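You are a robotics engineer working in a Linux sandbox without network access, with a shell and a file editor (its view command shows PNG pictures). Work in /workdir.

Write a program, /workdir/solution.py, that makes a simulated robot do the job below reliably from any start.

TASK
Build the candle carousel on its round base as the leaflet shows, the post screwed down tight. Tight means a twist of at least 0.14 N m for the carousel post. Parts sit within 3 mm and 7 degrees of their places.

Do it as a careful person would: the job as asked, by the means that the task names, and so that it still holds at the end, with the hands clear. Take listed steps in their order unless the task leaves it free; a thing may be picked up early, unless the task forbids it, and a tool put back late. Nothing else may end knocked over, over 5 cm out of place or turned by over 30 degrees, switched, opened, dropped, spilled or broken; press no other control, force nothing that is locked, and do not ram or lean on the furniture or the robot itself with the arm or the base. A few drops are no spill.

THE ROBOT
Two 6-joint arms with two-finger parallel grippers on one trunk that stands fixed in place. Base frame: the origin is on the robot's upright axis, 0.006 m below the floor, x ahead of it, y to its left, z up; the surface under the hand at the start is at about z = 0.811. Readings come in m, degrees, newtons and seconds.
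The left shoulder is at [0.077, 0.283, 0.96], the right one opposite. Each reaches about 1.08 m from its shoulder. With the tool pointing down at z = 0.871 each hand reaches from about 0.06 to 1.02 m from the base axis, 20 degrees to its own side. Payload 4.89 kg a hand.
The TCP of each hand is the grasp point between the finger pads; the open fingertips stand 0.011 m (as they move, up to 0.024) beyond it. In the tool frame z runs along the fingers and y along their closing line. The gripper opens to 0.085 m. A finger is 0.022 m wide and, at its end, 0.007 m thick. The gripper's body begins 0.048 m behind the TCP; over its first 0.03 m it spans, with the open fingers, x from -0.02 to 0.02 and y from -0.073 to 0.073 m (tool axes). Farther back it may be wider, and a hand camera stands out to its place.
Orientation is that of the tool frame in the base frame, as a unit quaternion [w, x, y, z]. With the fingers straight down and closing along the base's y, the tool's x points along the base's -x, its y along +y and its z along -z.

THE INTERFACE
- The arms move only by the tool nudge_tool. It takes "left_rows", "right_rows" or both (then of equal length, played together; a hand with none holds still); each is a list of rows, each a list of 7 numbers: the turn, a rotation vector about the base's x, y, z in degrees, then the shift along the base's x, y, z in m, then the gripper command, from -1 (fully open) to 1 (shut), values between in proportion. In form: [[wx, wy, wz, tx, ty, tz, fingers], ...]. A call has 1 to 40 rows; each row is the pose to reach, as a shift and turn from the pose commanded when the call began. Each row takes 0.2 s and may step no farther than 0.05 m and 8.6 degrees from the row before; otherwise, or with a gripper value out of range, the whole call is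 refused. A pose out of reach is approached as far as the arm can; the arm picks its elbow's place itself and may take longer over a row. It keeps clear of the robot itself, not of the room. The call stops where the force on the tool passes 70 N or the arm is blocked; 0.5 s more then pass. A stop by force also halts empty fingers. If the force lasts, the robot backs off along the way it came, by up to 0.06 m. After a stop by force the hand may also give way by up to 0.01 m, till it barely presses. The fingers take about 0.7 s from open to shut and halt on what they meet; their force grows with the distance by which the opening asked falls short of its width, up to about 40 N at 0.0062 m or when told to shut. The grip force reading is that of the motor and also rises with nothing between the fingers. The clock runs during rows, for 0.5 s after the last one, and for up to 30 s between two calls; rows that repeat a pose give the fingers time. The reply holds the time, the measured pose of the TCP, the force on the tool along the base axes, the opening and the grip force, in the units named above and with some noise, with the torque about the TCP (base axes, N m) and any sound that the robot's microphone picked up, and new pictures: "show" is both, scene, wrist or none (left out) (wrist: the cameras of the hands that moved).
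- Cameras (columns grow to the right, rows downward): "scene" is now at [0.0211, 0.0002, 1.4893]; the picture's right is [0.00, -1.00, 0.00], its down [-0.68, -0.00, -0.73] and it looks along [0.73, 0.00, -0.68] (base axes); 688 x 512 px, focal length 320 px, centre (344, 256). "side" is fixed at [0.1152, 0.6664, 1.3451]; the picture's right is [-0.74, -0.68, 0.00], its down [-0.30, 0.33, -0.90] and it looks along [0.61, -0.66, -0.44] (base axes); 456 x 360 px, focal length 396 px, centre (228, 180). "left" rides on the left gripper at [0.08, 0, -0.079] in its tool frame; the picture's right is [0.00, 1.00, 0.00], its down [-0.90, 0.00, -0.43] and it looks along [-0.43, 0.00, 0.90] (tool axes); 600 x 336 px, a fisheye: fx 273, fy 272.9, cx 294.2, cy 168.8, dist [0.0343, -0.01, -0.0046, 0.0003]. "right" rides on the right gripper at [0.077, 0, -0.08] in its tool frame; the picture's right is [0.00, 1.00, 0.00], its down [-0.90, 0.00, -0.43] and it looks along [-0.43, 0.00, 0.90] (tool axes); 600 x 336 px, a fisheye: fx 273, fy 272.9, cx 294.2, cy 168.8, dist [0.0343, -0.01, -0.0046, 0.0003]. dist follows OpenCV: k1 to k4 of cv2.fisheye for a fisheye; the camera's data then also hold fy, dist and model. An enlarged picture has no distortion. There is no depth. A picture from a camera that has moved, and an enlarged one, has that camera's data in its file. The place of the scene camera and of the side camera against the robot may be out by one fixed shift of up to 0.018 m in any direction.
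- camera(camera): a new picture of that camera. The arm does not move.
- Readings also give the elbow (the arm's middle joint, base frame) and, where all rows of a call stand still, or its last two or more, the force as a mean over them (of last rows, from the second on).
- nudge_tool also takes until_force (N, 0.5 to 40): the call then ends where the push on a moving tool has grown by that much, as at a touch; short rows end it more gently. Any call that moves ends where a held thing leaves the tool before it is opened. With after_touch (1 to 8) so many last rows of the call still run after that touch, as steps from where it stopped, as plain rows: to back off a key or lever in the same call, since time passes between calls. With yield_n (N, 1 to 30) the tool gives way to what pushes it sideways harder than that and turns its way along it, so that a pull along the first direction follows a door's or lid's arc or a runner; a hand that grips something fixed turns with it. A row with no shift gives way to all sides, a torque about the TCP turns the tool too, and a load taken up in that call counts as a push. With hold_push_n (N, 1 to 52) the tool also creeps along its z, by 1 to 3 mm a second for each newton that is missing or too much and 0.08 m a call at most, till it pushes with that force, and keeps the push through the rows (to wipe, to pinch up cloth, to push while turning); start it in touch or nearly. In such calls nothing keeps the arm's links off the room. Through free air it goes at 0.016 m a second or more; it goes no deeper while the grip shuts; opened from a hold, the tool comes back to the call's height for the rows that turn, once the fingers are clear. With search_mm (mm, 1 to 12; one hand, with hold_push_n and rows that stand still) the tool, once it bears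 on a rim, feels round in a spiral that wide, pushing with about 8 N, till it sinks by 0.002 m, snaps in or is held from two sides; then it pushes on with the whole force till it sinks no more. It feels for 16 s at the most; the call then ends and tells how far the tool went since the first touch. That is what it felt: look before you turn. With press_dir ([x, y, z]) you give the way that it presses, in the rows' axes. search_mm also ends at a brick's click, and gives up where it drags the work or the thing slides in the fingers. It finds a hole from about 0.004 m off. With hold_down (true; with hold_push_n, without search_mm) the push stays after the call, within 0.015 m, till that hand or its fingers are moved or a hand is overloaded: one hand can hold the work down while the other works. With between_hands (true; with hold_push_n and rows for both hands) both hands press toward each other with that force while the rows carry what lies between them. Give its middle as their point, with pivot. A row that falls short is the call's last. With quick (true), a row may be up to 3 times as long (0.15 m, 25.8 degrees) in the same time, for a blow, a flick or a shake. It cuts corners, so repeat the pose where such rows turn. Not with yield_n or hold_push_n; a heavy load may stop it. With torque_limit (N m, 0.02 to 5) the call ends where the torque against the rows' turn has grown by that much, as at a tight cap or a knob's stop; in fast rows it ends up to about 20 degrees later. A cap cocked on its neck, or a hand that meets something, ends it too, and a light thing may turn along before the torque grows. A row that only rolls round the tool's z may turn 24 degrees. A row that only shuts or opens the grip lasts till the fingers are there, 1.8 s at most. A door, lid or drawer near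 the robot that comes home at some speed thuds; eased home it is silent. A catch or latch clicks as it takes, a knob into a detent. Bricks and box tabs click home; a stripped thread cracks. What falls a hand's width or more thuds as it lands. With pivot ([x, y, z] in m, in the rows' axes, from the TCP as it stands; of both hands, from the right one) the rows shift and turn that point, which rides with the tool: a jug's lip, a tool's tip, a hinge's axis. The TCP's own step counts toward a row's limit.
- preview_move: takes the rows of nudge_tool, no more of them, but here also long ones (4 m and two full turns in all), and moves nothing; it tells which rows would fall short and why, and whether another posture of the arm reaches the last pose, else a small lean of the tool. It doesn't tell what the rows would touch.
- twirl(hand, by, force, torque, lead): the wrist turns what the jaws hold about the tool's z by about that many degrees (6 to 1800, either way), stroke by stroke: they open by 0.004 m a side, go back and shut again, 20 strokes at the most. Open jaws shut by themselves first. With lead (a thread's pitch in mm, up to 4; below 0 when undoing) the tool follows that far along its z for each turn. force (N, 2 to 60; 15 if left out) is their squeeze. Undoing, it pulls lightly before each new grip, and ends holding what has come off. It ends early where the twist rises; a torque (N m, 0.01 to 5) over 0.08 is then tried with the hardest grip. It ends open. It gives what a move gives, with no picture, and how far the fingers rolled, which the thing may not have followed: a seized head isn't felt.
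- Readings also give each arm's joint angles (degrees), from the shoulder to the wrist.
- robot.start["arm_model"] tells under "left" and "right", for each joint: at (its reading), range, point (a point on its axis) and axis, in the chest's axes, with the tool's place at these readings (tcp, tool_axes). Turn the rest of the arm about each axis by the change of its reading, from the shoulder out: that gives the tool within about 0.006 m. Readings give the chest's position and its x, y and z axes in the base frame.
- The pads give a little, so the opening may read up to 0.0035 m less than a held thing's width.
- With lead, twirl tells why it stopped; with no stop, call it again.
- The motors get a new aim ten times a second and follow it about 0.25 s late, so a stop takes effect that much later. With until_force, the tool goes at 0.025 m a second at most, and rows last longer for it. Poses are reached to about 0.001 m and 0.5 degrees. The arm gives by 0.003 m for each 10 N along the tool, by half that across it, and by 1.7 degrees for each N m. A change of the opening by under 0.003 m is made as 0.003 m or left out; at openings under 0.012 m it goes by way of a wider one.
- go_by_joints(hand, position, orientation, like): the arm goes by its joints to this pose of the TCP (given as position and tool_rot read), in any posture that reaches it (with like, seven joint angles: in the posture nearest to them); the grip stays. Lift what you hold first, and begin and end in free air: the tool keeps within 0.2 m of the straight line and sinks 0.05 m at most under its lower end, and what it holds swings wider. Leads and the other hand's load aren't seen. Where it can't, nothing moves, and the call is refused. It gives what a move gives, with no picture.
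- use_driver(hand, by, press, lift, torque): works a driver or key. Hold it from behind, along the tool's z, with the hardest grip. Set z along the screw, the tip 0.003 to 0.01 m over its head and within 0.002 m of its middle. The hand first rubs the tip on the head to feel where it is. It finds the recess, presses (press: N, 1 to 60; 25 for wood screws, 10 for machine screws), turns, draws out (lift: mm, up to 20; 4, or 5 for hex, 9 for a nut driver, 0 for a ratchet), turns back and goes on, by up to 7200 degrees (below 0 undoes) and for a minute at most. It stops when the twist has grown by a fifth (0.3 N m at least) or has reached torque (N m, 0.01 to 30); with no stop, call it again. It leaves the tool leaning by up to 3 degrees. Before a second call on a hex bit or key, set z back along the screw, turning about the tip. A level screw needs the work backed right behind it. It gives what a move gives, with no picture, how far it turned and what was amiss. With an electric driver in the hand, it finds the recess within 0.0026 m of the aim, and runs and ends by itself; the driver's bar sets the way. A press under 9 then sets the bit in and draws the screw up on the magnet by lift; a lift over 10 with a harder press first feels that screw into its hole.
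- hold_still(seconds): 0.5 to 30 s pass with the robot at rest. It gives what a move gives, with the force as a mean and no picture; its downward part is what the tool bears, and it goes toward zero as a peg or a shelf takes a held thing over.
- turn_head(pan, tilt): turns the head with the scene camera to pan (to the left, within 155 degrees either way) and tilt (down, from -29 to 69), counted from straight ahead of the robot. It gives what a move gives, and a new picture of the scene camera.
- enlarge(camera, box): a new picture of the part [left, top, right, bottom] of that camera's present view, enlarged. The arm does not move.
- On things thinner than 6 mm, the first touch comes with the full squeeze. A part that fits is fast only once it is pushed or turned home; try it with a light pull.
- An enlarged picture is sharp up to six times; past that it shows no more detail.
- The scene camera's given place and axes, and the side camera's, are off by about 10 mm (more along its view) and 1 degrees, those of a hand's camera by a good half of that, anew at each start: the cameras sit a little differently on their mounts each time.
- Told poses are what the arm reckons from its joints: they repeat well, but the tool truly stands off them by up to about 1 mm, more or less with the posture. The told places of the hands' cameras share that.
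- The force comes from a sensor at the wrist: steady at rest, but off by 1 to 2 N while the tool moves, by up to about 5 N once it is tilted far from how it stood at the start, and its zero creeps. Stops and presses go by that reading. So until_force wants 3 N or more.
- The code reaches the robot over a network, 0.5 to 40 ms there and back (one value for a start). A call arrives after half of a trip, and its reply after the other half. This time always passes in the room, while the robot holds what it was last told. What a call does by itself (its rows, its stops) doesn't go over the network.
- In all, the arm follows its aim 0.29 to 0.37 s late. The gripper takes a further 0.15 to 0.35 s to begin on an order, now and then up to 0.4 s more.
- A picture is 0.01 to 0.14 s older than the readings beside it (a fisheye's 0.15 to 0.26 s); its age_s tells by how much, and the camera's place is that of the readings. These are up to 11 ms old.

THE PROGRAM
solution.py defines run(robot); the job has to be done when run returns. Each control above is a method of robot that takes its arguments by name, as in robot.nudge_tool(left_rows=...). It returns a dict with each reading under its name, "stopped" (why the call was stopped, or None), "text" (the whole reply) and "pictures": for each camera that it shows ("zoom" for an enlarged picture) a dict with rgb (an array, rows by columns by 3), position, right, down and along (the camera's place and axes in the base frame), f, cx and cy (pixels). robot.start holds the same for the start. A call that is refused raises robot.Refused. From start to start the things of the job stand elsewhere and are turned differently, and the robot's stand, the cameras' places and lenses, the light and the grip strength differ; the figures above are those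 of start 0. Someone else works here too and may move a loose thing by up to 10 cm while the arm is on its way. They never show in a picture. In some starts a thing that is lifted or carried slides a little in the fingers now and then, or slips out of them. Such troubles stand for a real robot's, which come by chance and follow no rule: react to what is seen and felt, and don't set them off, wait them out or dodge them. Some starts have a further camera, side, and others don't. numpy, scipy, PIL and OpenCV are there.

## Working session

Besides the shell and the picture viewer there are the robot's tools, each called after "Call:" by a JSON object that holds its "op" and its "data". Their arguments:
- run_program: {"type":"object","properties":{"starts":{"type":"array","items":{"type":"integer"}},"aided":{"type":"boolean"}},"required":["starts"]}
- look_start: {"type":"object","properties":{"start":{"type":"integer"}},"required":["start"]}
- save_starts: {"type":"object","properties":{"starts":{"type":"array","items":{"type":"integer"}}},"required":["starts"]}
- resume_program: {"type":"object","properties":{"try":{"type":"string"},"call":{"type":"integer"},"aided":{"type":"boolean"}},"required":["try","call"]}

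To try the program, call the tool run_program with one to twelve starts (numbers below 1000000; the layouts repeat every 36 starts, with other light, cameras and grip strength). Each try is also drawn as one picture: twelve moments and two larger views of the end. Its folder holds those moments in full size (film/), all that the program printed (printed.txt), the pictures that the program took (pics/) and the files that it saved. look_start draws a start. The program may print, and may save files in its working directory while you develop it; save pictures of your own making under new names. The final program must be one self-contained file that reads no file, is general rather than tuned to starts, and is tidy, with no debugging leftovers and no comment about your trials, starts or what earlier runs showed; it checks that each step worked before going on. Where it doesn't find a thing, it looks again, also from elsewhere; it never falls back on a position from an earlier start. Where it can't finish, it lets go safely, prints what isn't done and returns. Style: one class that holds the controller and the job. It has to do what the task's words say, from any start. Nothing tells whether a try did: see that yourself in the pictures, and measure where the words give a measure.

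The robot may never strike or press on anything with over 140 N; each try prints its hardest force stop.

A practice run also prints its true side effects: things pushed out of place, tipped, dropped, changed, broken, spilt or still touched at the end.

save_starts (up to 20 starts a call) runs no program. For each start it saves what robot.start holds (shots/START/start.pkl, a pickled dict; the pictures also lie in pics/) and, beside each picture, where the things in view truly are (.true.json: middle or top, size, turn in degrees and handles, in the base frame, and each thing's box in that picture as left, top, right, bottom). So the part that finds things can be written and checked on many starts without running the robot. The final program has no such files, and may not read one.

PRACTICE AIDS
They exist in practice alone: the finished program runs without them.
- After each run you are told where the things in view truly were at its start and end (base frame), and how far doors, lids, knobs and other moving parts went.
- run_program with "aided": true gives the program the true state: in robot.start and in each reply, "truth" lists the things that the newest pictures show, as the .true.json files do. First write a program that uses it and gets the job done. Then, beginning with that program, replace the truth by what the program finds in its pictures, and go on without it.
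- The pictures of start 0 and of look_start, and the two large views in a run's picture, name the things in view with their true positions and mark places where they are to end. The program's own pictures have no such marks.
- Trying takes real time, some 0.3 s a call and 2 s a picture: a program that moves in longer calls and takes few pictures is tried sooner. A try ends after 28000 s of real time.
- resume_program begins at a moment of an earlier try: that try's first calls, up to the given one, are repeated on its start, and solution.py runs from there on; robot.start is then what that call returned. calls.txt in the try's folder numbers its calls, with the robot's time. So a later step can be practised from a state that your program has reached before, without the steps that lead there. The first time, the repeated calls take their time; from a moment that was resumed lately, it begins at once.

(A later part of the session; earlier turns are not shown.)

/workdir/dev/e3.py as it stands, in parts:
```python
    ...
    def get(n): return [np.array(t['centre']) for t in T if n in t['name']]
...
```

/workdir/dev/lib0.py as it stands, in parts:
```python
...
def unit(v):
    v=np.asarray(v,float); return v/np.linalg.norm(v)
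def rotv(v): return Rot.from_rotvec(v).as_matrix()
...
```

View /workdir/dev/a.png

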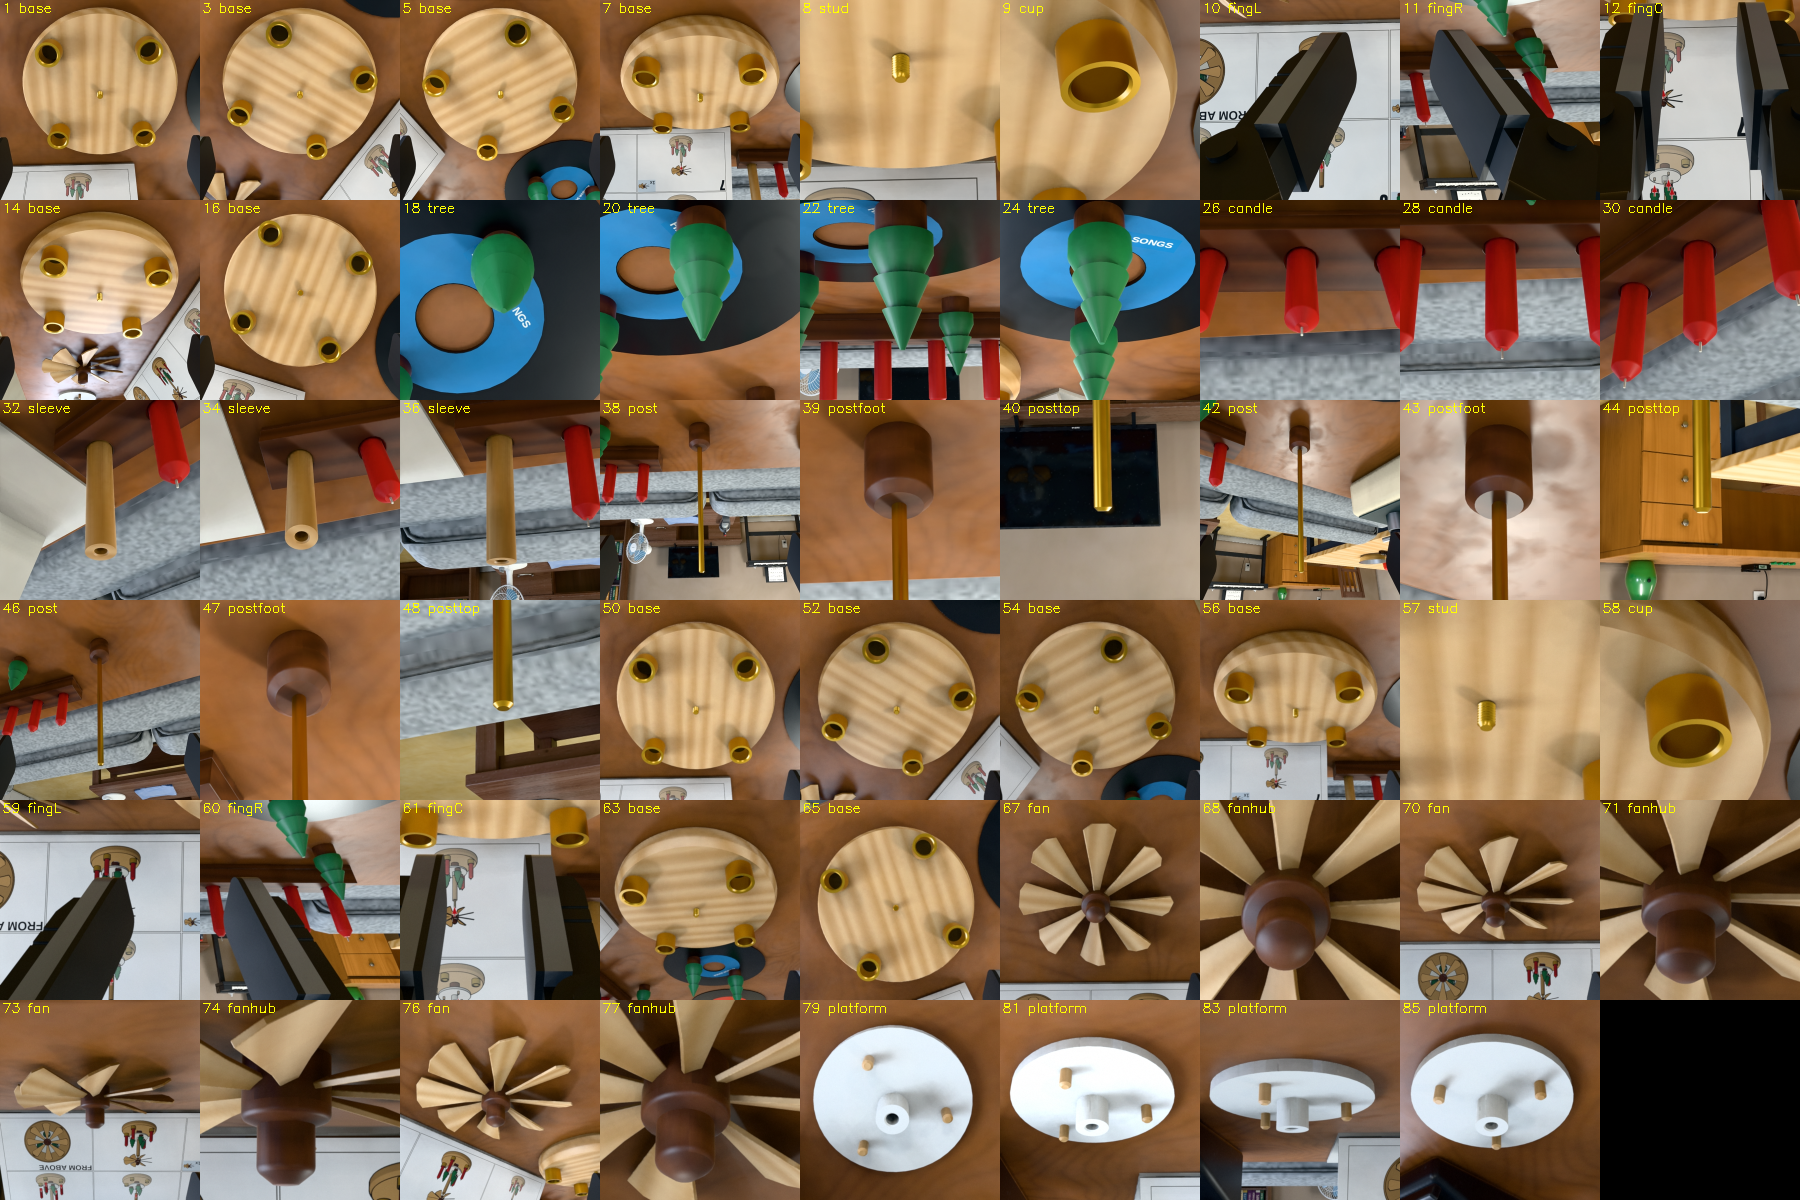

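```bash
cd /workdir; cat > dev/off.py <<'E'
"""offline modelling tools"""
import sys; sys.path.insert(0,'/workdir/dev')
from lib0 import *
from scipy.optimize import least_squares
def X(v):
    T=np.eye(4); T[:3,:3]=rotv(np.array(v[3:6],float)); T[:3,3]=v[:3]; return T
def camT(p):
    T=np.eye(4); T[:3,:3]=Rot.from_matrix(np.column_stack([p['right'],p['down'],p['along']])).as_matrix(); T[:3,3]=p['position']; return T
def ap(T,P): return P@T[:3,:3].T+T[:3,3]
def pr(p,C,P):
    c=(P-C[:3,3])@C[:3,:3]; return c[:,:2]/c[:,2:]*p['f']+[p['cx']-.5,p['cy']-.5]
def outline(shape,eye,nring=40,nseg=6):
    P=[];Tn=[]
    for s in shape:
        if 'seg' in s:
            a,b=np.array(s['seg'])/1000; t=np.linspace(.15,.85,nseg)[:,None]; P.append(a+(b-a)*t); Tn.append(np.tile(unit(b-a),(nseg,1))); continue
        o=np.array([*s.get('at',(0,0)),0])/1000; e=eye-o; D=np.hypot(e[0],e[1]); az=np.arctan2(e[1],e[0])
        pf=np.array(s['prof'],float)/1000
        for (r0,z0),(r1,z1) in zip(pf[:-1],pf[1:]):
            if z1-z0<1e-9: continue
            k=(r1-r0)/(z1-z0); c=np.clip((r0+k*(e[2]-z0))/D,-1,1)
            for sg in(-1,1):
                a=az+sg*np.arccos(c); t=np.linspace(.15,.85,nseg); r=r0+(r1-r0)*t
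                P.append(o+np.c_[r*np.cos(a),r*np.sin(a),z0+(z1-z0)*t]+(abs(c)==1)*np.array([1,1,0])); Tn.append(np.tile(unit([k*np.cos(a),k*np.sin(a),1]),(nseg,1)))
        for r,z in np.array(s.get('rings',np.zeros((0,2))),float)/1000:
            a=np.arange(s.get('n',nring))*2*np.pi/s.get('n',nring)
            P.append(o+np.c_[r*np.cos(a),r*np.sin(a),z+0*a]); Tn.append(np.c_[-np.sin(a),np.cos(a),0*a])
    return np.vstack(P),np.vstack(Tn)
def hidden(shape,P,eye,eps=1.5e-4):
    h=np.zeros(len(P),bool); d=eye-P
    for s in shape:
        if 'seg' in s: continue
        o=np.array([*s.get('at',(0,0)),0])/1000; p=P-o; pf=np.array(s['prof'],float)/1000
        for (r0,z0),(r1,z1) in zip(pf[:-1],pf[1:]):
            if z1-z0<1e-9: continue
            k=(r1-r0)/(z1-z0)
            ta=(z0+eps/3-p[:,2])/d[:,2]; tb=(z1-eps/3-p[:,2])/d[:,2]
            lo=np.maximum(np.minimum(ta,tb),0); hi=np.minimum(np.maximum(ta,tb),1)
            ra=r0+k*(p[:,2]-z0)-eps; rb=k*d[:,2]
            A=d[:,0]**2+d[:,1]**2-rb**2; B=p[:,0]*d[:,0]+p[:,1]*d[:,1]-ra*rb; Cc=p[:,0]**2+p[:,1]**2-ra**2
            for t in(lo,hi,np.clip(-B/A,lo,hi)): h|=(hi>lo)&(A*t*t+2*B*t+Cc<0)
    return h
def prep(e):
    if 'img' not in e:
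        e['img']=cv2.GaussianBlur(np.sqrt(e['pic']['rgb'].astype(np.float32)+8)*16,(0,0),1.0); e['C']=camT(e['pic'])
def profiles(img,u,n,L):
    d=np.arange(-L-1,L+2); t=n[:,::-1]*[1,-1]; S=0
    for k in(-2,0,2):
        q=(u[:,None]+n[:,None]*d[None,:,None]+k*t[:,None]).astype(np.float32)
        S=S+cv2.remap(img,q[...,0],q[...,1],cv2.INTER_LINEAR,borderMode=cv2.BORDER_REPLICATE)/3
    return np.linalg.norm(S[:,2:]-S[:,:-2],axis=2)
def pts(e,C,shape,T,**kw):
    eye=ap(np.linalg.inv(T),C[:3,3][None])[0]; P,Tn=outline(shape,eye,**kw)
    u=pr(e['pic'],C,ap(T,P)); t=pr(e['pic'],C,ap(T,P+Tn*1e-5))-u; t/=np.linalg.norm(t,axis=1)[:,None]+1e-12
    return P,eye,u,t[:,::-1]*[1,-1]
def vis(e,shape,P,eye,u,zmin=-1):
    H,W=e['pic']['rgb'].shape[:2]
    return ~hidden(shape,P,eye)&(u[:,0]>3)&(u[:,1]>3)&(u[:,0]<W-4)&(u[:,1]<H-4)&(P[:,2]>zmin)
def measure(e,C,shape,T,L,zmin=-1,**kw):
    P,eye,u,n=pts(e,C,shape,T,**kw); ok=vis(e,shape,P,eye,u,zmin); i=np.where(ok)[0]
    g=profiles(e['img'],u[i],n[i],L+1); w=np.minimum(g,40+g*.05)*np.exp(-.5*(np.arange(-L-1,L+2)/L)**2)
    pk=(g[:,1:-1]>=g[:,2:])&(g[:,1:-1]>=g[:,:-2]); j=np.argmax(w[:,1:-1]*pk,1)+1; r=np.arange(len(i))
    a,b,c=g[r,j-1],g[r,j],g[r,j+1]; d=j-L-1+.5*(a-c)/np.minimum(a-2*b+c,-1e-6); good=pk.any(1)&(b>8)
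    return i[good],(u[i]+n[i]*d[:,None])[good],n[i][good]
def shift(e,C,shape,T,L,zmin=-1,**kw):
    P,eye,u,n=pts(e,C,shape,T,**kw); ok=vis(e,shape,P,eye,u,zmin); u=u[ok]/3; n=n[ok]
    im=cv2.GaussianBlur(cv2.resize(e['img'],None,fx=1/3,fy=1/3,interpolation=cv2.INTER_AREA),(0,0),1); L//=3
    gx=np.pad(cv2.Sobel(im,-1,1,0)/4,((L,L+1),(L,L+1),(0,0))); gy=np.pad(cv2.Sobel(im,-1,0,1)/4,((L,L+1),(L,L+1),(0,0))); m=np.sqrt((gx**2+gy**2).sum(2,keepdims=True))+15; gx/=m; gy/=m; S=0
    for (x,y),(a,b) in zip(np.int32(u),n): S=S+((gx[y:y+2*L+1,x:x+2*L+1]*a+gy[y:y+2*L+1,x:x+2*L+1]*b)**2).sum(2)
    y,x=np.unravel_index(S.argmax(),S.shape); z=(T[:3,3]-C[:3,3])@C[:3,2]
    return C[:3,:2]@np.array([x-L,y-L])*3*z/e['pic']['f']
def draw(e,C,shape,T,zmin=-1,**kw):
    P,eye,u,n=pts(e,C,shape,T,**kw); ok=vis(e,shape,P,eye,u,zmin); im=e['pic']['rgb'].copy()
    for q in u[ok]: cv2.circle(im,tuple(np.int32(np.round(q*8))),8,(0,255,255),-1,cv2.LINE_AA,3)
    return im
def sheet(ims,out,cols=3,s=600):
    ims=[cv2.resize(i,(s,s),interpolation=cv2.INTER_AREA) for i in ims]
    while len(ims)%cols: ims.append(ims[0]*0)
    cv2.imwrite(out,np.vstack([np.hstack(ims[i:i+cols]) for i in range(0,len(ims),cols)])[:,:,::-1])
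E
cat > dev/m1.py <<'E'
from off import *
np.set_printoptions(precision=3,suppress=True,linewidth=170)
L=pickle.load(open('/workdir/runs/006_start0/log.pkl','rb'))
V=[e for e in L if e['tag']=='base']
for e in V: prep(e)
def base(q):
    z1,r2,z2,rc,ro,zt,ri,rs,zs=q
    S=[dict(prof=[(85,0),(85,z1),(r2,z2)],rings=[(85,0),(85,z1),(r2,z2)],n=90),dict(prof=[(rs,z2),(rs,zs)])]
    for k in range(4):
        a=np.pi/4+k*np.pi/2; S.append(dict(at=(rc*np.cos(a),rc*np.sin(a)),prof=[(ro,z2),(ro,zt)],rings=[(ro,z2),(ro,zt),(ri,zt)]))
    return S
q=np.array([18,81,24,67,12,41,10,3,34.])
T0=X([0.599,0.04,0.811,0,0,np.radians(1)])
# free pose per view
D=[np.r_[np.linalg.inv(T0)[:3,:3]@shift(e,e['C'],base(q),T0,50),0,0,0] for e in V]; D=np.array(D)
for Ls in(12,8,5,3,2):
    M=[measure(e,e['C'],base(q),T0@X(d),Ls) for e,d in zip(V,D)]
    def res(x):
        sh=base(x[:len(q)]*1000); out=[]
        for e,d,(i,u,n) in zip(V,x[len(q):].reshape(-1,6),M): out.append(((pts(e,e['C'],sh,T0@X(d))[2][i]-u)*n).sum(1))
        return np.concatenate(out)
    r=least_squares(res,np.r_[q/1000,D.ravel()],loss='cauchy',f_scale=Ls/5,max_nfev=8,x_scale='jac'); q=r.x[:len(q)]*1000; D=r.x[len(q):].reshape(-1,6)
    print(Ls,q,np.median(abs(r.fun)),len(r.fun))
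print(np.c_[D[:,:3]*1000,np.degrees(D[:,3:])])
fix={}
for h in('left','right'):
    I=[k for k,e in enumerate(V) if e['cam']==h]
    def res(x):
        o=[]
        for k in I:
            C=V[k]['C']; E=np.linalg.inv(T0@X(x[6:]))@C@X(x[:6])@np.linalg.inv(C)@T0@X(D[k]); o.append(np.r_[E[:3,3]*1000,np.degrees(Rot.from_matrix(E[:3,:3]).as_rotvec())*3])
        return np.concatenate(o)
    r=least_squares(res,np.zeros(12)); print(h,r.x*np.tile([1000]*3+[57.3]*3,2)); print(r.fun.reshape(-1,6)/[1,1,1,3,3,3]); fix[h]=X(r.x[:6])
pickle.dump(fix,open('/workdir/dev/fix0.pkl','wb'))
sheet([draw(V[k],V[k]['C'],base(q),T0@X(D[k])) for k in(0,3,10)],'/workdir/dev/a.png')
E
cd dev; time python3 m1.py
```

```text
12 [1.905e+01 8.213e+01 2.483e+01 6.739e+01 1.116e+01 4.142e+01 9.189e+00 2.728e+00 1.020e+08] 2.055098647533997 7577
8 [1.210e+01 8.117e+01 2.061e+01 6.706e+01 1.143e+01 3.679e+01 8.606e+00 5.812e+04 1.018e+08] 0.9581531761896978 7388Traceback (most recent call last):
  File "/workdir/dev/m1.py", line 17, in <module>
    M=[measure(e,e['C'],base(q),T0@X(d),Ls) for e,d in zip(V,D)]
       ~~~~~~~^^^^^^^^^^^^^^^^^^^^^^^^^^^^^
  File "/workdir/dev/off.py", line 61, in measure
    g=profiles(e['img'],u[i],n[i],L+1); w=np.minimum(g,40+g*.05)*np.exp(-.5*(np.arange(-L-1,L+2)/L)**2)
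  File "/workdir/dev/off.py", line 50, in profiles
    S=S+cv2.remap(img,q[...,0],q[...,1],cv2.INTER_LINEAR,borderMode=cv2.BORDER_REPLICATE)/3
        ~~~~~~~~~^^^^^^^^^^^^^^^^^^^^^^^^^^^^^^^^^^^^^^^^^^^^^^^^^^^^^^^^^^^^^^^^^^^^^^^^
cv2.error: OpenCV(4.12.0) /io/opencv/modules/imgproc/src/imgwarp.cpp:1703: error: (-215:Assertion failed) !_map1.empty() in function 'remap'


real	0m9.631s
user	0m11.229s
sys	0m0.140s
```

View /workdir/dev/a.png

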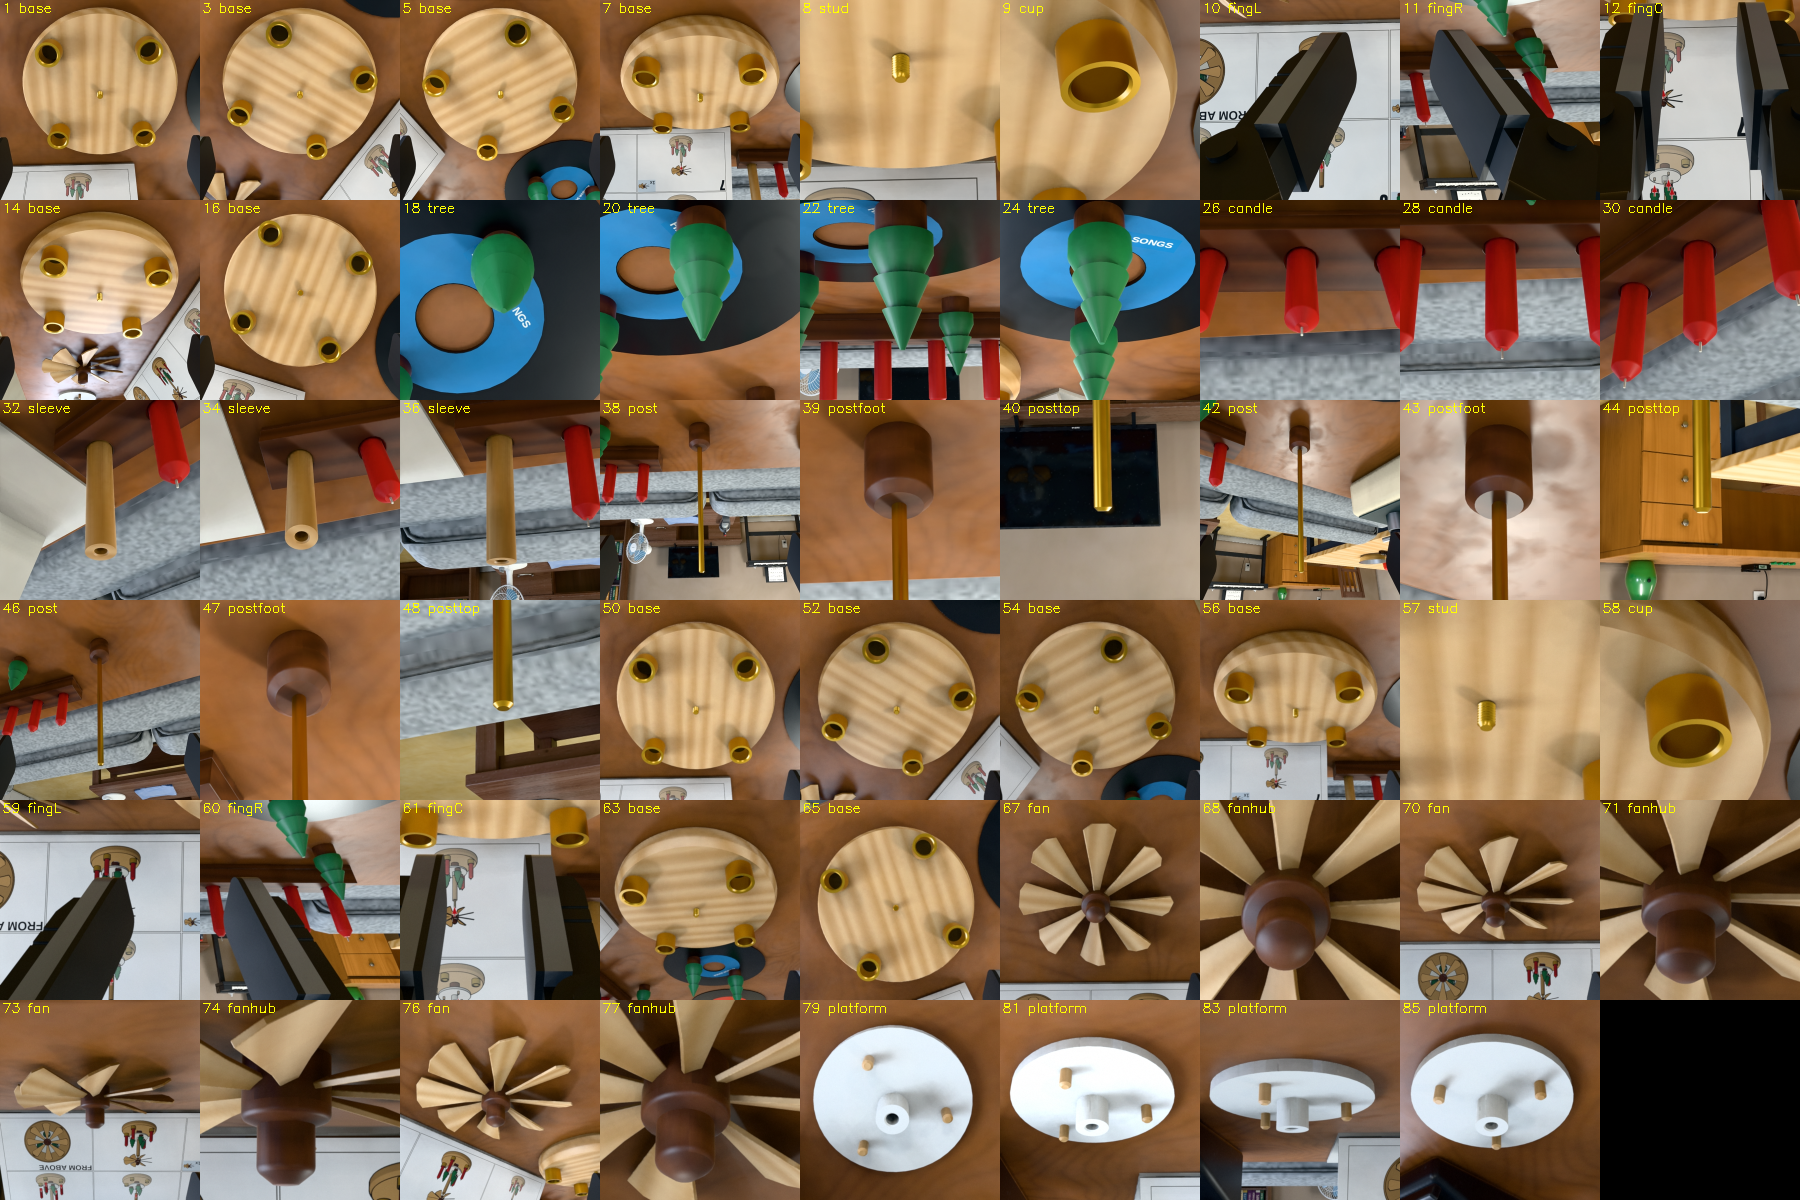

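```bash
cd /workdir/dev; python3 - <<'E'
s=open('m1.py').read()
s=s.replace("        return np.concatenate(out)\n    r=least","        return np.concatenate(out+[(x[:len(q)]*1000-q)*.3,np.full(300,x[5]*1000-41)])\n    r=least").replace("for Ls in(12,8,5,3,2)","for Ls in(12,12,8,8,5,5,3,2)").replace("x_scale='jac'","x_scale=1e-3")
open('m1.py','w').write(s)
E
time python3 m1.py
```

```text
12 [19.156 81.487 23.911 67.133 11.172 40.648  9.031  2.474 34.043] 1.763273368702421 7886
12 [18.217 81.006 23.761 66.985 11.241 40.434  8.571  2.426 35.293] 1.1163088351598522 8093
8 [17.168 80.945 24.513 67.064 11.521 40.736  8.473  2.464 35.437] 0.6383878466561194 8064
8 [16.75  81.017 24.522 67.124 11.58  40.726  8.459  2.516 35.818] 0.5512926944086354 7948
5 [16.617 81.034 24.641 67.174 11.645 40.855  8.429  2.617 36.115] 0.42695198976948145 7868
5 [16.545 81.054 24.642 67.187 11.654 40.85   8.422  2.624 36.162] 0.41103281450224777 7863
3 [16.575 81.017 24.624 67.189 11.655 40.944  8.395  2.706 36.158] 0.3582979255500258 7782
2 [16.425 80.987 24.465 67.177 11.669 40.981  8.37   2.755 36.155] 0.29635779782277066 7541
[[-8.834 -0.184 -3.192 -0.388 -0.324  0.639]
 [-5.172  7.641 -3.002 -0.49   0.262  0.637]
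 [-4.181 -7.157 -3.217  0.177 -0.471  0.625]
 [-6.628 -0.359 -7.525 -0.624 -0.22   0.358]
 [-2.186  7.157 -6.909 -0.37   0.651  0.427]
 [-8.436 -2.882 -0.095 -0.047 -0.275  0.742]
 [ 2.421 -4.766  9.79  -0.185 -0.279 -0.368]
 [-2.34  -4.193  9.751 -0.242  0.05  -0.336]
 [ 4.932 -0.685  9.779  0.101 -0.23  -0.349]
 [-3.108 -4.512  9.527  0.042 -0.112 -0.394]
 [ 4.126 -3.543  9.813  0.233  0.038 -0.407]
 [ 3.975 -6.365  8.385 -0.408 -0.112 -0.269]]
left [-0.104 10.39   1.936  0.36   0.129  0.705 -0.303  0.492 -1.168  0.048  0.085  0.059]
[[ 0.08  -0.055  0.1   -0.008 -0.062 -0.002]
 [-0.034  0.011  0.239 -0.019 -0.014 -0.003]
 [-0.066  0.079  0.024  0.035 -0.01  -0.014]
 [ 0.063 -0.122 -0.181 -0.011  0.043  0.007]
 [ 0.001 -0.004 -0.14   0.034  0.001  0.021]
 [-0.045  0.09  -0.041 -0.032  0.042 -0.008]]
right [ 2.731 -5.38   8.438  0.227  0.339 -0.325  0.286 -0.341 -0.578 -0.008  0.025  0.08 ]
[[ 0.046 -0.087 -0.016 -0.006 -0.08  -0.009]
 [ 0.015  0.123 -0.065  0.045 -0.008  0.022]
 [-0.202  0.057  0.007  0.004  0.005  0.011]
 [-0.009 -0.049  0.065 -0.022  0.092 -0.012]
 [ 0.136 -0.04   0.11   0.013  0.024 -0.019]
 [ 0.013 -0.005 -0.101 -0.034 -0.033  0.007]]
real	0m56.628s
user	1m5.546s
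sys	0m0.204s
```

```bash
cd /workdir/dev; cat > m2.py <<'E'
from off import *
np.set_printoptions(precision=2,suppress=True,linewidth=170)
L=pickle.load(open('/workdir/runs/006_start0/log.pkl','rb')); fix=pickle.load(open('fix0.pkl','rb'))
def fitpart(ids,fn,q,T0,zmin=-1,sched=(20,14,10,8,6,4,3),yaw=False,**kw):
    V=[L[i] for i in ids]; q=np.array(q,float)
    for e in V: prep(e); e['Cf']=e['C']@fix[e['cam']]
    D=np.zeros(6+3*len(V))
    def TT(D,k): return X(np.r_[D[6+3*k:9+3*k],0,0,0])@T0@X(D[:6])
    for Ls in sched:
        M=[measure(e,e['Cf'],fn(q),TT(D,k),Ls,zmin,**kw) for k,e in enumerate(V)]
        def res(x):
            sh=fn(x[:len(q)]*1000); out=[]; d=x[len(q):]
            for k,(e,(i,u,n)) in enumerate(zip(V,M)):
                r=((pts(e,e['Cf'],sh,TT(d,k),**kw)[2][i]-u)*n).sum(1); s=Ls/4; out.append(np.sign(r)*s*np.sqrt(np.log1p((r/s)**2)))
            return np.concatenate(out+[(x[:len(q)]*1000-q)*1,[d[2]*1e6,d[3]*1e5,d[4]*1e5,d[5]*(1 if yaw else 1e4)],d[6:]*2e4])
        r=least_squares(res,np.r_[q/1000,D],max_nfev=5,x_scale=1e-3); q=r.x[:len(q)]*1000; D=r.x[len(q):]
    print(fn.__name__,q,np.median(abs(r.fun)),D[:3]*1000,np.degrees(D[5]),D[6:]*1000)
    return [draw(e,e['Cf'],fn(q),TT(D,k),zmin,**kw)[::-1,::-1] for k,e in enumerate(V)]
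dl=np.array([0.0003,-0.0005,-0.0012])*[-1,-1,1]; dr=np.array([0.0003,-0.0003,-0.0006])
def tree(q): 
    a,b,c,d,e,f,g,h,i,j,k,l,m=q
    return [dict(prof=[(a,0),(a,b),(c,b),(d,e),(d,f),(g,h),(i,h),(j,k),(l,k),(m,60)],rings=[(a,0),(c,b),(i,h),(l,k)])]
def candle(q):
    a,b,c,d=q; return [dict(prof=[(a,0),(a,b),(c,d)],rings=[(a,b)])]
def sleeve(q):
    a,b,c=q; return [dict(prof=[(a,0),(a,b)],rings=[(a,b),(c,b)])]
def post(q):
    a,b,c,d,e,f,g,h=q; return [dict(prof=[(a,0),(a,b),(c,d),(e,d),(e,f),(g,h)],rings=[(a,0),(a,b),(c,d),(e,d),(g,h)])]
def platform(q):
    a,b,c,d,e,f,g,h,i,j=q
    return [dict(prof=[(a,0),(a,b),(c,b),(c,d)],rings=[(a,0),(a,b),(c,b),(c,d),(e,d)])]+[dict(at=(f*np.cos(t),f*np.sin(t)),prof=[(g,b),(g,h),(i,j)],rings=[(g,b),(i,j)],n=16) for t in np.radians([90,210,330])]
if __name__=='__main__':
    o=[]
    o+=fitpart([20,22,24],tree,[10,10,11,13.5,16,19,9,29,11,6,42,8,1],X([*(np.array([.568,.252,.813])+dl),0,0,0]))[1:2]
    o+=fitpart([26,28,30],candle,[8,65,2,71],X([*(np.array([.827,.286,.817])+dl),0,0,0]),0.02,nseg=20)[1:2]
    o+=fitpart([32,34,36],sleeve,[8,98,4],X([*(np.array([.827,.136,.817])+dl),0,0,0]),0.02,nseg=20)[1:2]
    r=fitpart([39,40,43,44,47,48],post,[14,30,10,34,3,184,2,185],X([*(np.array([.768,.422,.811])+dl),0,0,0]),nseg=20); o+=[r[2],r[5]]
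    best=None
    o+=fitpart([79,81,83,85],platform,[46,6,9,22,4.5,31,3,15,2,16],X([*(np.array([.614,-.373,.811])+dr),0,0,np.radians(-5)]),yaw=True)[3:4]
    sheet(o,'a.png')
E
time python3 m2.py
```

```text
Traceback (most recent call last):
  File "/workdir/dev/m2.py", line 34, in <module>
    o+=fitpart([20,22,24],tree,[10,10,11,13.5,16,19,9,29,11,6,42,8,1],X([*(np.array([.568,.252,.813])+dl),0,0,0]))[1:2]
       ~~~~~~~^^^^^^^^^^^^^^^^^^^^^^^^^^^^^^^^^^^^^^^^^^^^^^^^^^^^^^^^^^^^^^^^^^^^^^^^^^^^^^^^^^^^^^^^^^^^^^^^^^^^
  File "/workdir/dev/m2.py", line 16, in fitpart
    r=least_squares(res,np.r_[q/1000,D],max_nfev=5,x_scale=1e-3); q=r.x[:len(q)]*1000; D=r.x[len(q):]
  File "/workdir/dev/m2.py", line 14, in res
    r=((pts(e,e['Cf'],sh,TT(d,k),**kw)[2][i]-u)*n).sum(1); s=Ls/4; out.append(np.sign(r)*s*np.sqrt(np.log1p((r/s)**2)))
        ~~~~~~~~~~~~~~~~~~~~~~~~~~~~~~~~~^^^
IndexError: index 220 is out of bounds for axis 0 with size 220

real	0m0.430s
user	0m0.578s
sys	0m0.084s
```

View /workdir/dev/a.png

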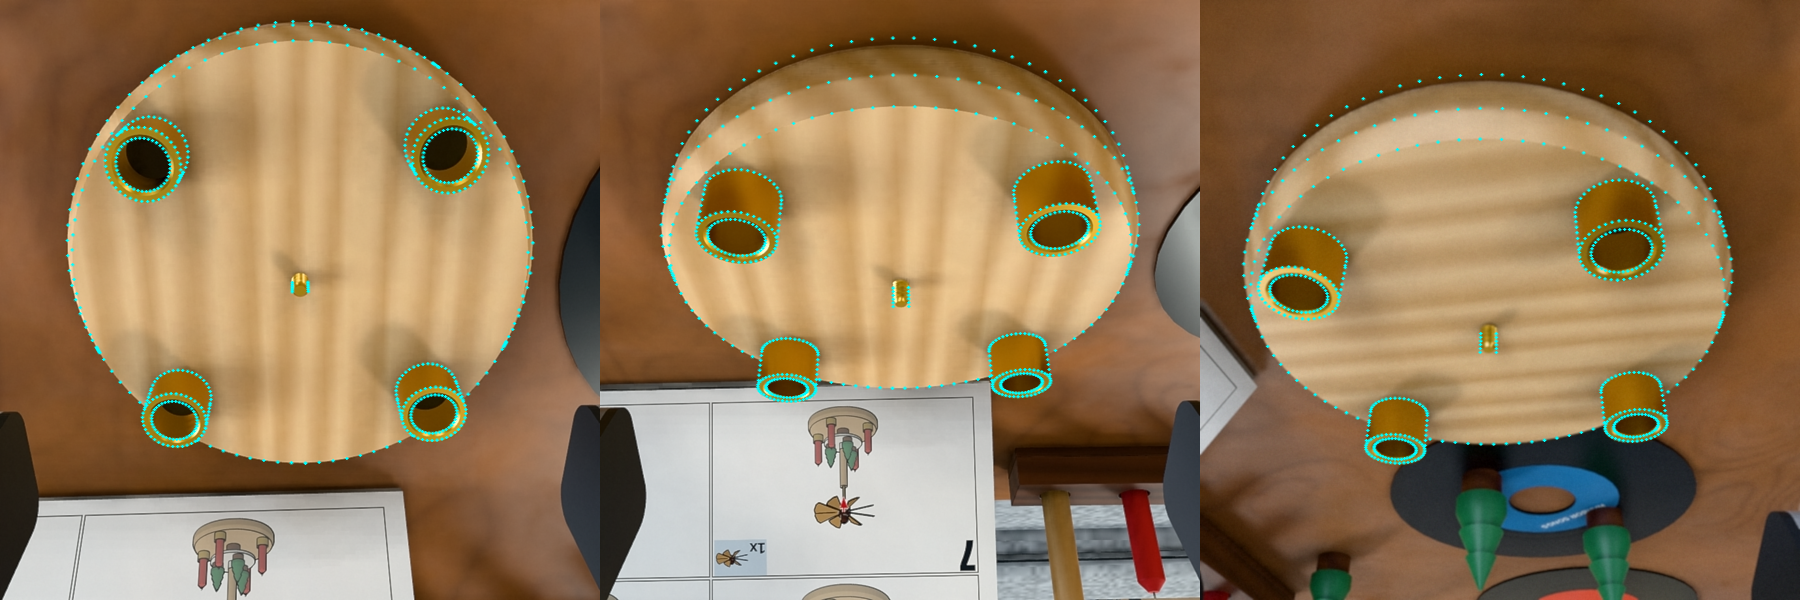

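```bash
cd /workdir/dev; python3 - <<'E'
s=open('off.py').read()
s=s.replace("            if z1-z0<1e-9: continue\n            k=(r1-r0)/(z1-z0); c=","            if z1==z0: continue\n            k=(r1-r0)/(z1-z0); c=")
open('off.py','w').write(s)
s=open('m1.py').read()
s=s.replace("z1,r2,z2,rc,ro,zt,ri,rs,zs=q","z1,r2,z2,R,ro,zt,ri,rs,zs,zb=q; rc=67").replace("prof=[(85,0),(85,z1),(r2,z2)],rings=[(85,0),(85,z1),(r2,z2)]","prof=[(R,zb),(R,z1),(r2,z2)],rings=[(R,zb),(R,z1),(r2,z2)]").replace("[18,81,24,67,12,41,10,3,34.]","[16.4,80.8,24.5,84.8,11.7,41,8.4,3,33.,3]").replace("(12,12,8,8,5,5,3,2)","(12,8,5,3,2,2)").replace("np.full(300,x[5]*1000-41)","[(x[5]*1000-41)*.2]*3000")
open('m1.py','w').write(s)
E
python3 m1.py | grep -v '^ *\[' ; time python3 m2.py
```

```text
12 [17.069 81.271 24.925 84.996 11.193 41.148  8.508  2.389 33.033  4.568] 0.5929257582287238 10513
8 [16.955 81.01  25.061 84.815 11.472 41.066  8.461  2.415 33.039  4.476] 0.33976154959430777 10610
5 [16.798 80.849 24.932 84.782 11.605 40.999  8.408  2.528 34.785  4.344] 0.2249763074416791 10604
3 [16.79  80.782 24.833 84.765 11.617 41.     8.376  2.705 34.833  4.363] 0.1720408086458564 10541
2 [16.639 80.768 24.649 84.776 11.623 41.     8.355  2.77  34.829  4.297] 0.14470569633420224 10359
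2 [16.515 80.767 24.539 84.786 11.637 41.     8.343  2.773 34.829  4.282] 0.1387202284315533 10310
left [-0.086 10.352  2.598  0.355  0.124  0.703 -0.308  0.484 -1.229  0.043  0.09   0.059]
right [ 2.732 -5.403  9.087  0.216  0.335 -0.321  0.283 -0.353 -0.624 -0.009  0.027  0.075]
tree [10.81 13.39 13.34 13.39 15.15 21.48  8.55 31.39 11.45  5.53 44.37  8.01  1.25] 0.24274248767659817 [0.22 0.24 0.  ] 1.3182284870557145e-09 [-0.05  0.07 -0.06  0.02  0.04  0.02  0.03 -0.11  0.14]
candle [ 7.86 70.26  2.45 76.78] 0.3821337168541089 [-0.37  0.04 -0.  ] -7.249718514766153e-09 [ 0.06  0.21  0.04 -0.05 -0.13 -0.1  -0.01 -0.08  0.06]
sleeve [ 8.51 98.32  3.47] 0.5369161239628794 [-0.25  0.11  0.  ] 9.176110484361367e-10 [ 0.03  0.04  0.   -0.04 -0.02 -0.03  0.01 -0.02  0.03]
post [ 13.86  26.16   9.96  30.23   2.96 183.93   1.74 185.09] 0.27019688033961053 [ 0.03 -0.19  0.  ] 8.560033687015054e-09 [ 0.03 -0.05  0.02  0.   -0.07  0.05  0.01  0.09  0.09 -0.01  0.01 -0.06 -0.05 -0.02 -0.03  0.02  0.05  0.01]
platform [45.93  6.09  9.05 21.73  3.34 30.92  2.9  14.94  2.87 15.03] 0.35500291693063524 [-0.49 -0.39  0.  ] -0.22835282616216498 [ 0.03  0.13  0.02  0.07 -0.07  0.08  0.04  0.07  0.05 -0.15 -0.13  0.  ]
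real	0m8.589s
user	0m14.519s
sys	0m0.080s
```

View /workdir/dev/a.png

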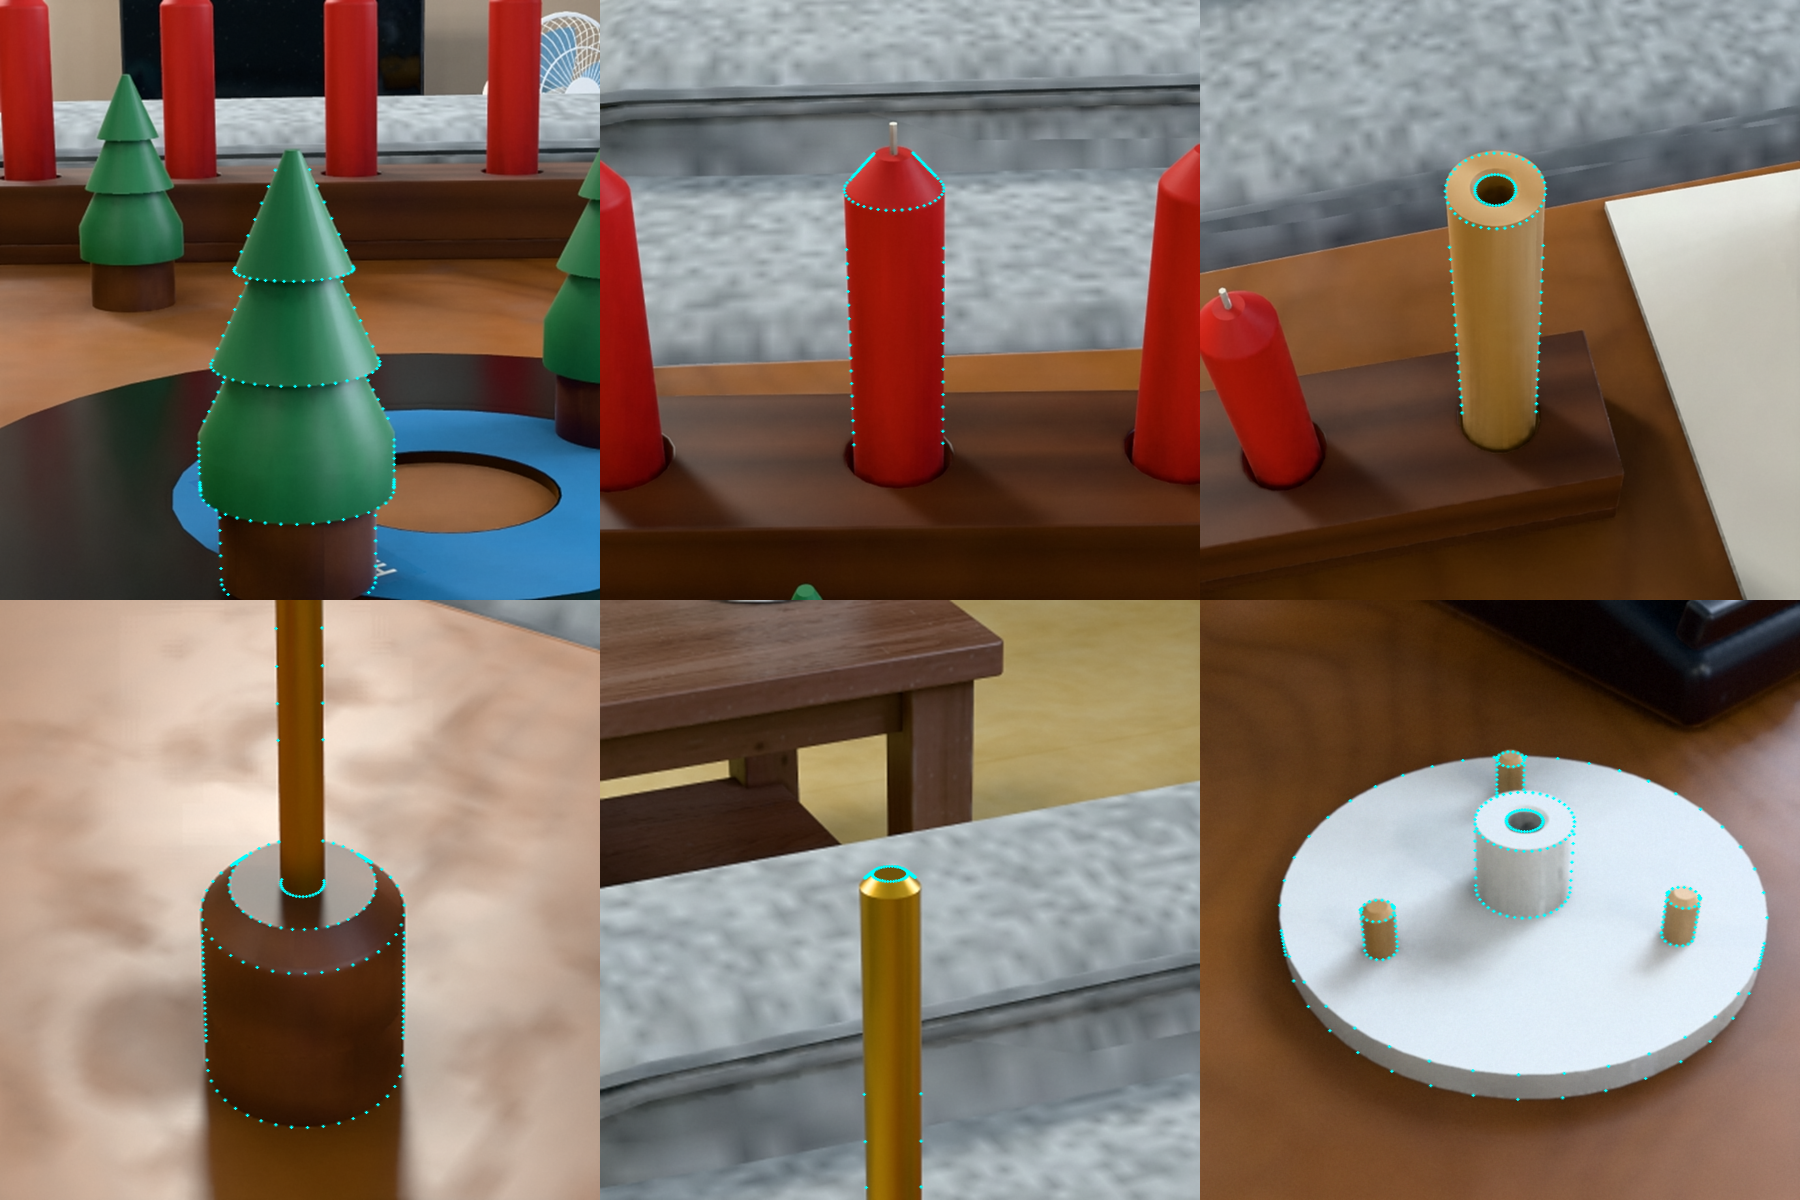

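```bash
cd /workdir/dev; cat > m3.py <<'E'
from m2 import *
def fan(q):
    a,b,c,d,e,f,g,h, zb,pit,r0,w0,r1,w1,r2,w2=q
    S=[dict(prof=[(a,0),(a,b),(c,d),(e,d),(e,f),(g,h)],rings=[(a,0),(a,b),(e,f),(g,h)])]
    for k in range(8):
        t=k*np.pi/4; u=np.array([np.cos(t),np.sin(t),0]); v=np.array([-np.sin(t),np.cos(t),0])*np.cos(np.radians(pit))+np.array([0,0,np.sin(np.radians(pit))])
        P=[r*u+w*v+[0,0,zb] for r,w in((r0,w0),(r1,w1),(r2,w2),(r2,-w2),(r1,-w1),(r0,-w0))]
        S+=[dict(seg=(P[i],P[i+1])) for i in range(5)]
    return S
o=[]
for p in(30,-30):
    r=fitpart([67,68,70,71,73,74,76,77],fan,[13,16,10,20,8,36,4,40,10,p,13,2.5,66,14,75,6],X([*(np.array([.607,-.186,.811])+dr),0,0,np.radians(-3)]),yaw=True)
    o+=[r[2],r[5],r[7]]
sheet(o,'b.png',3,500)
E
python3 m3.py
```

```text
fan [13.79 19.4   1.71 27.36  8.91 35.58  3.77 40.33 11.03 24.41 24.07  4.89 69.77 16.38 75.31  7.97] 0.6272437192281711 [-0.1  -0.26  0.  ] 0.3560883713224263 [-0.03  0.08 -0.04 -0.11  0.08 -0.07  0.01 -0.03  0.04  0.   -0.    0.   -0.01 -0.08 -0.04 -0.01 -0.08  0.01  0.08  0.02  0.09  0.08  0.    0.07]
fan [13.78 19.4   2.72 27.11  8.91 35.58  3.77 40.33 10.98 24.24 24.41  5.01 69.8  16.28 75.32  7.96] 0.6265801060949432 [-0.1  -0.26  0.  ] 0.33198108594543324 [-0.04  0.08 -0.03 -0.11  0.07 -0.07  0.02 -0.03  0.04 -0.01 -0.01 -0.   -0.01 -0.08 -0.05 -0.01 -0.07  0.01  0.08  0.03  0.1   0.07  0.    0.07]
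```

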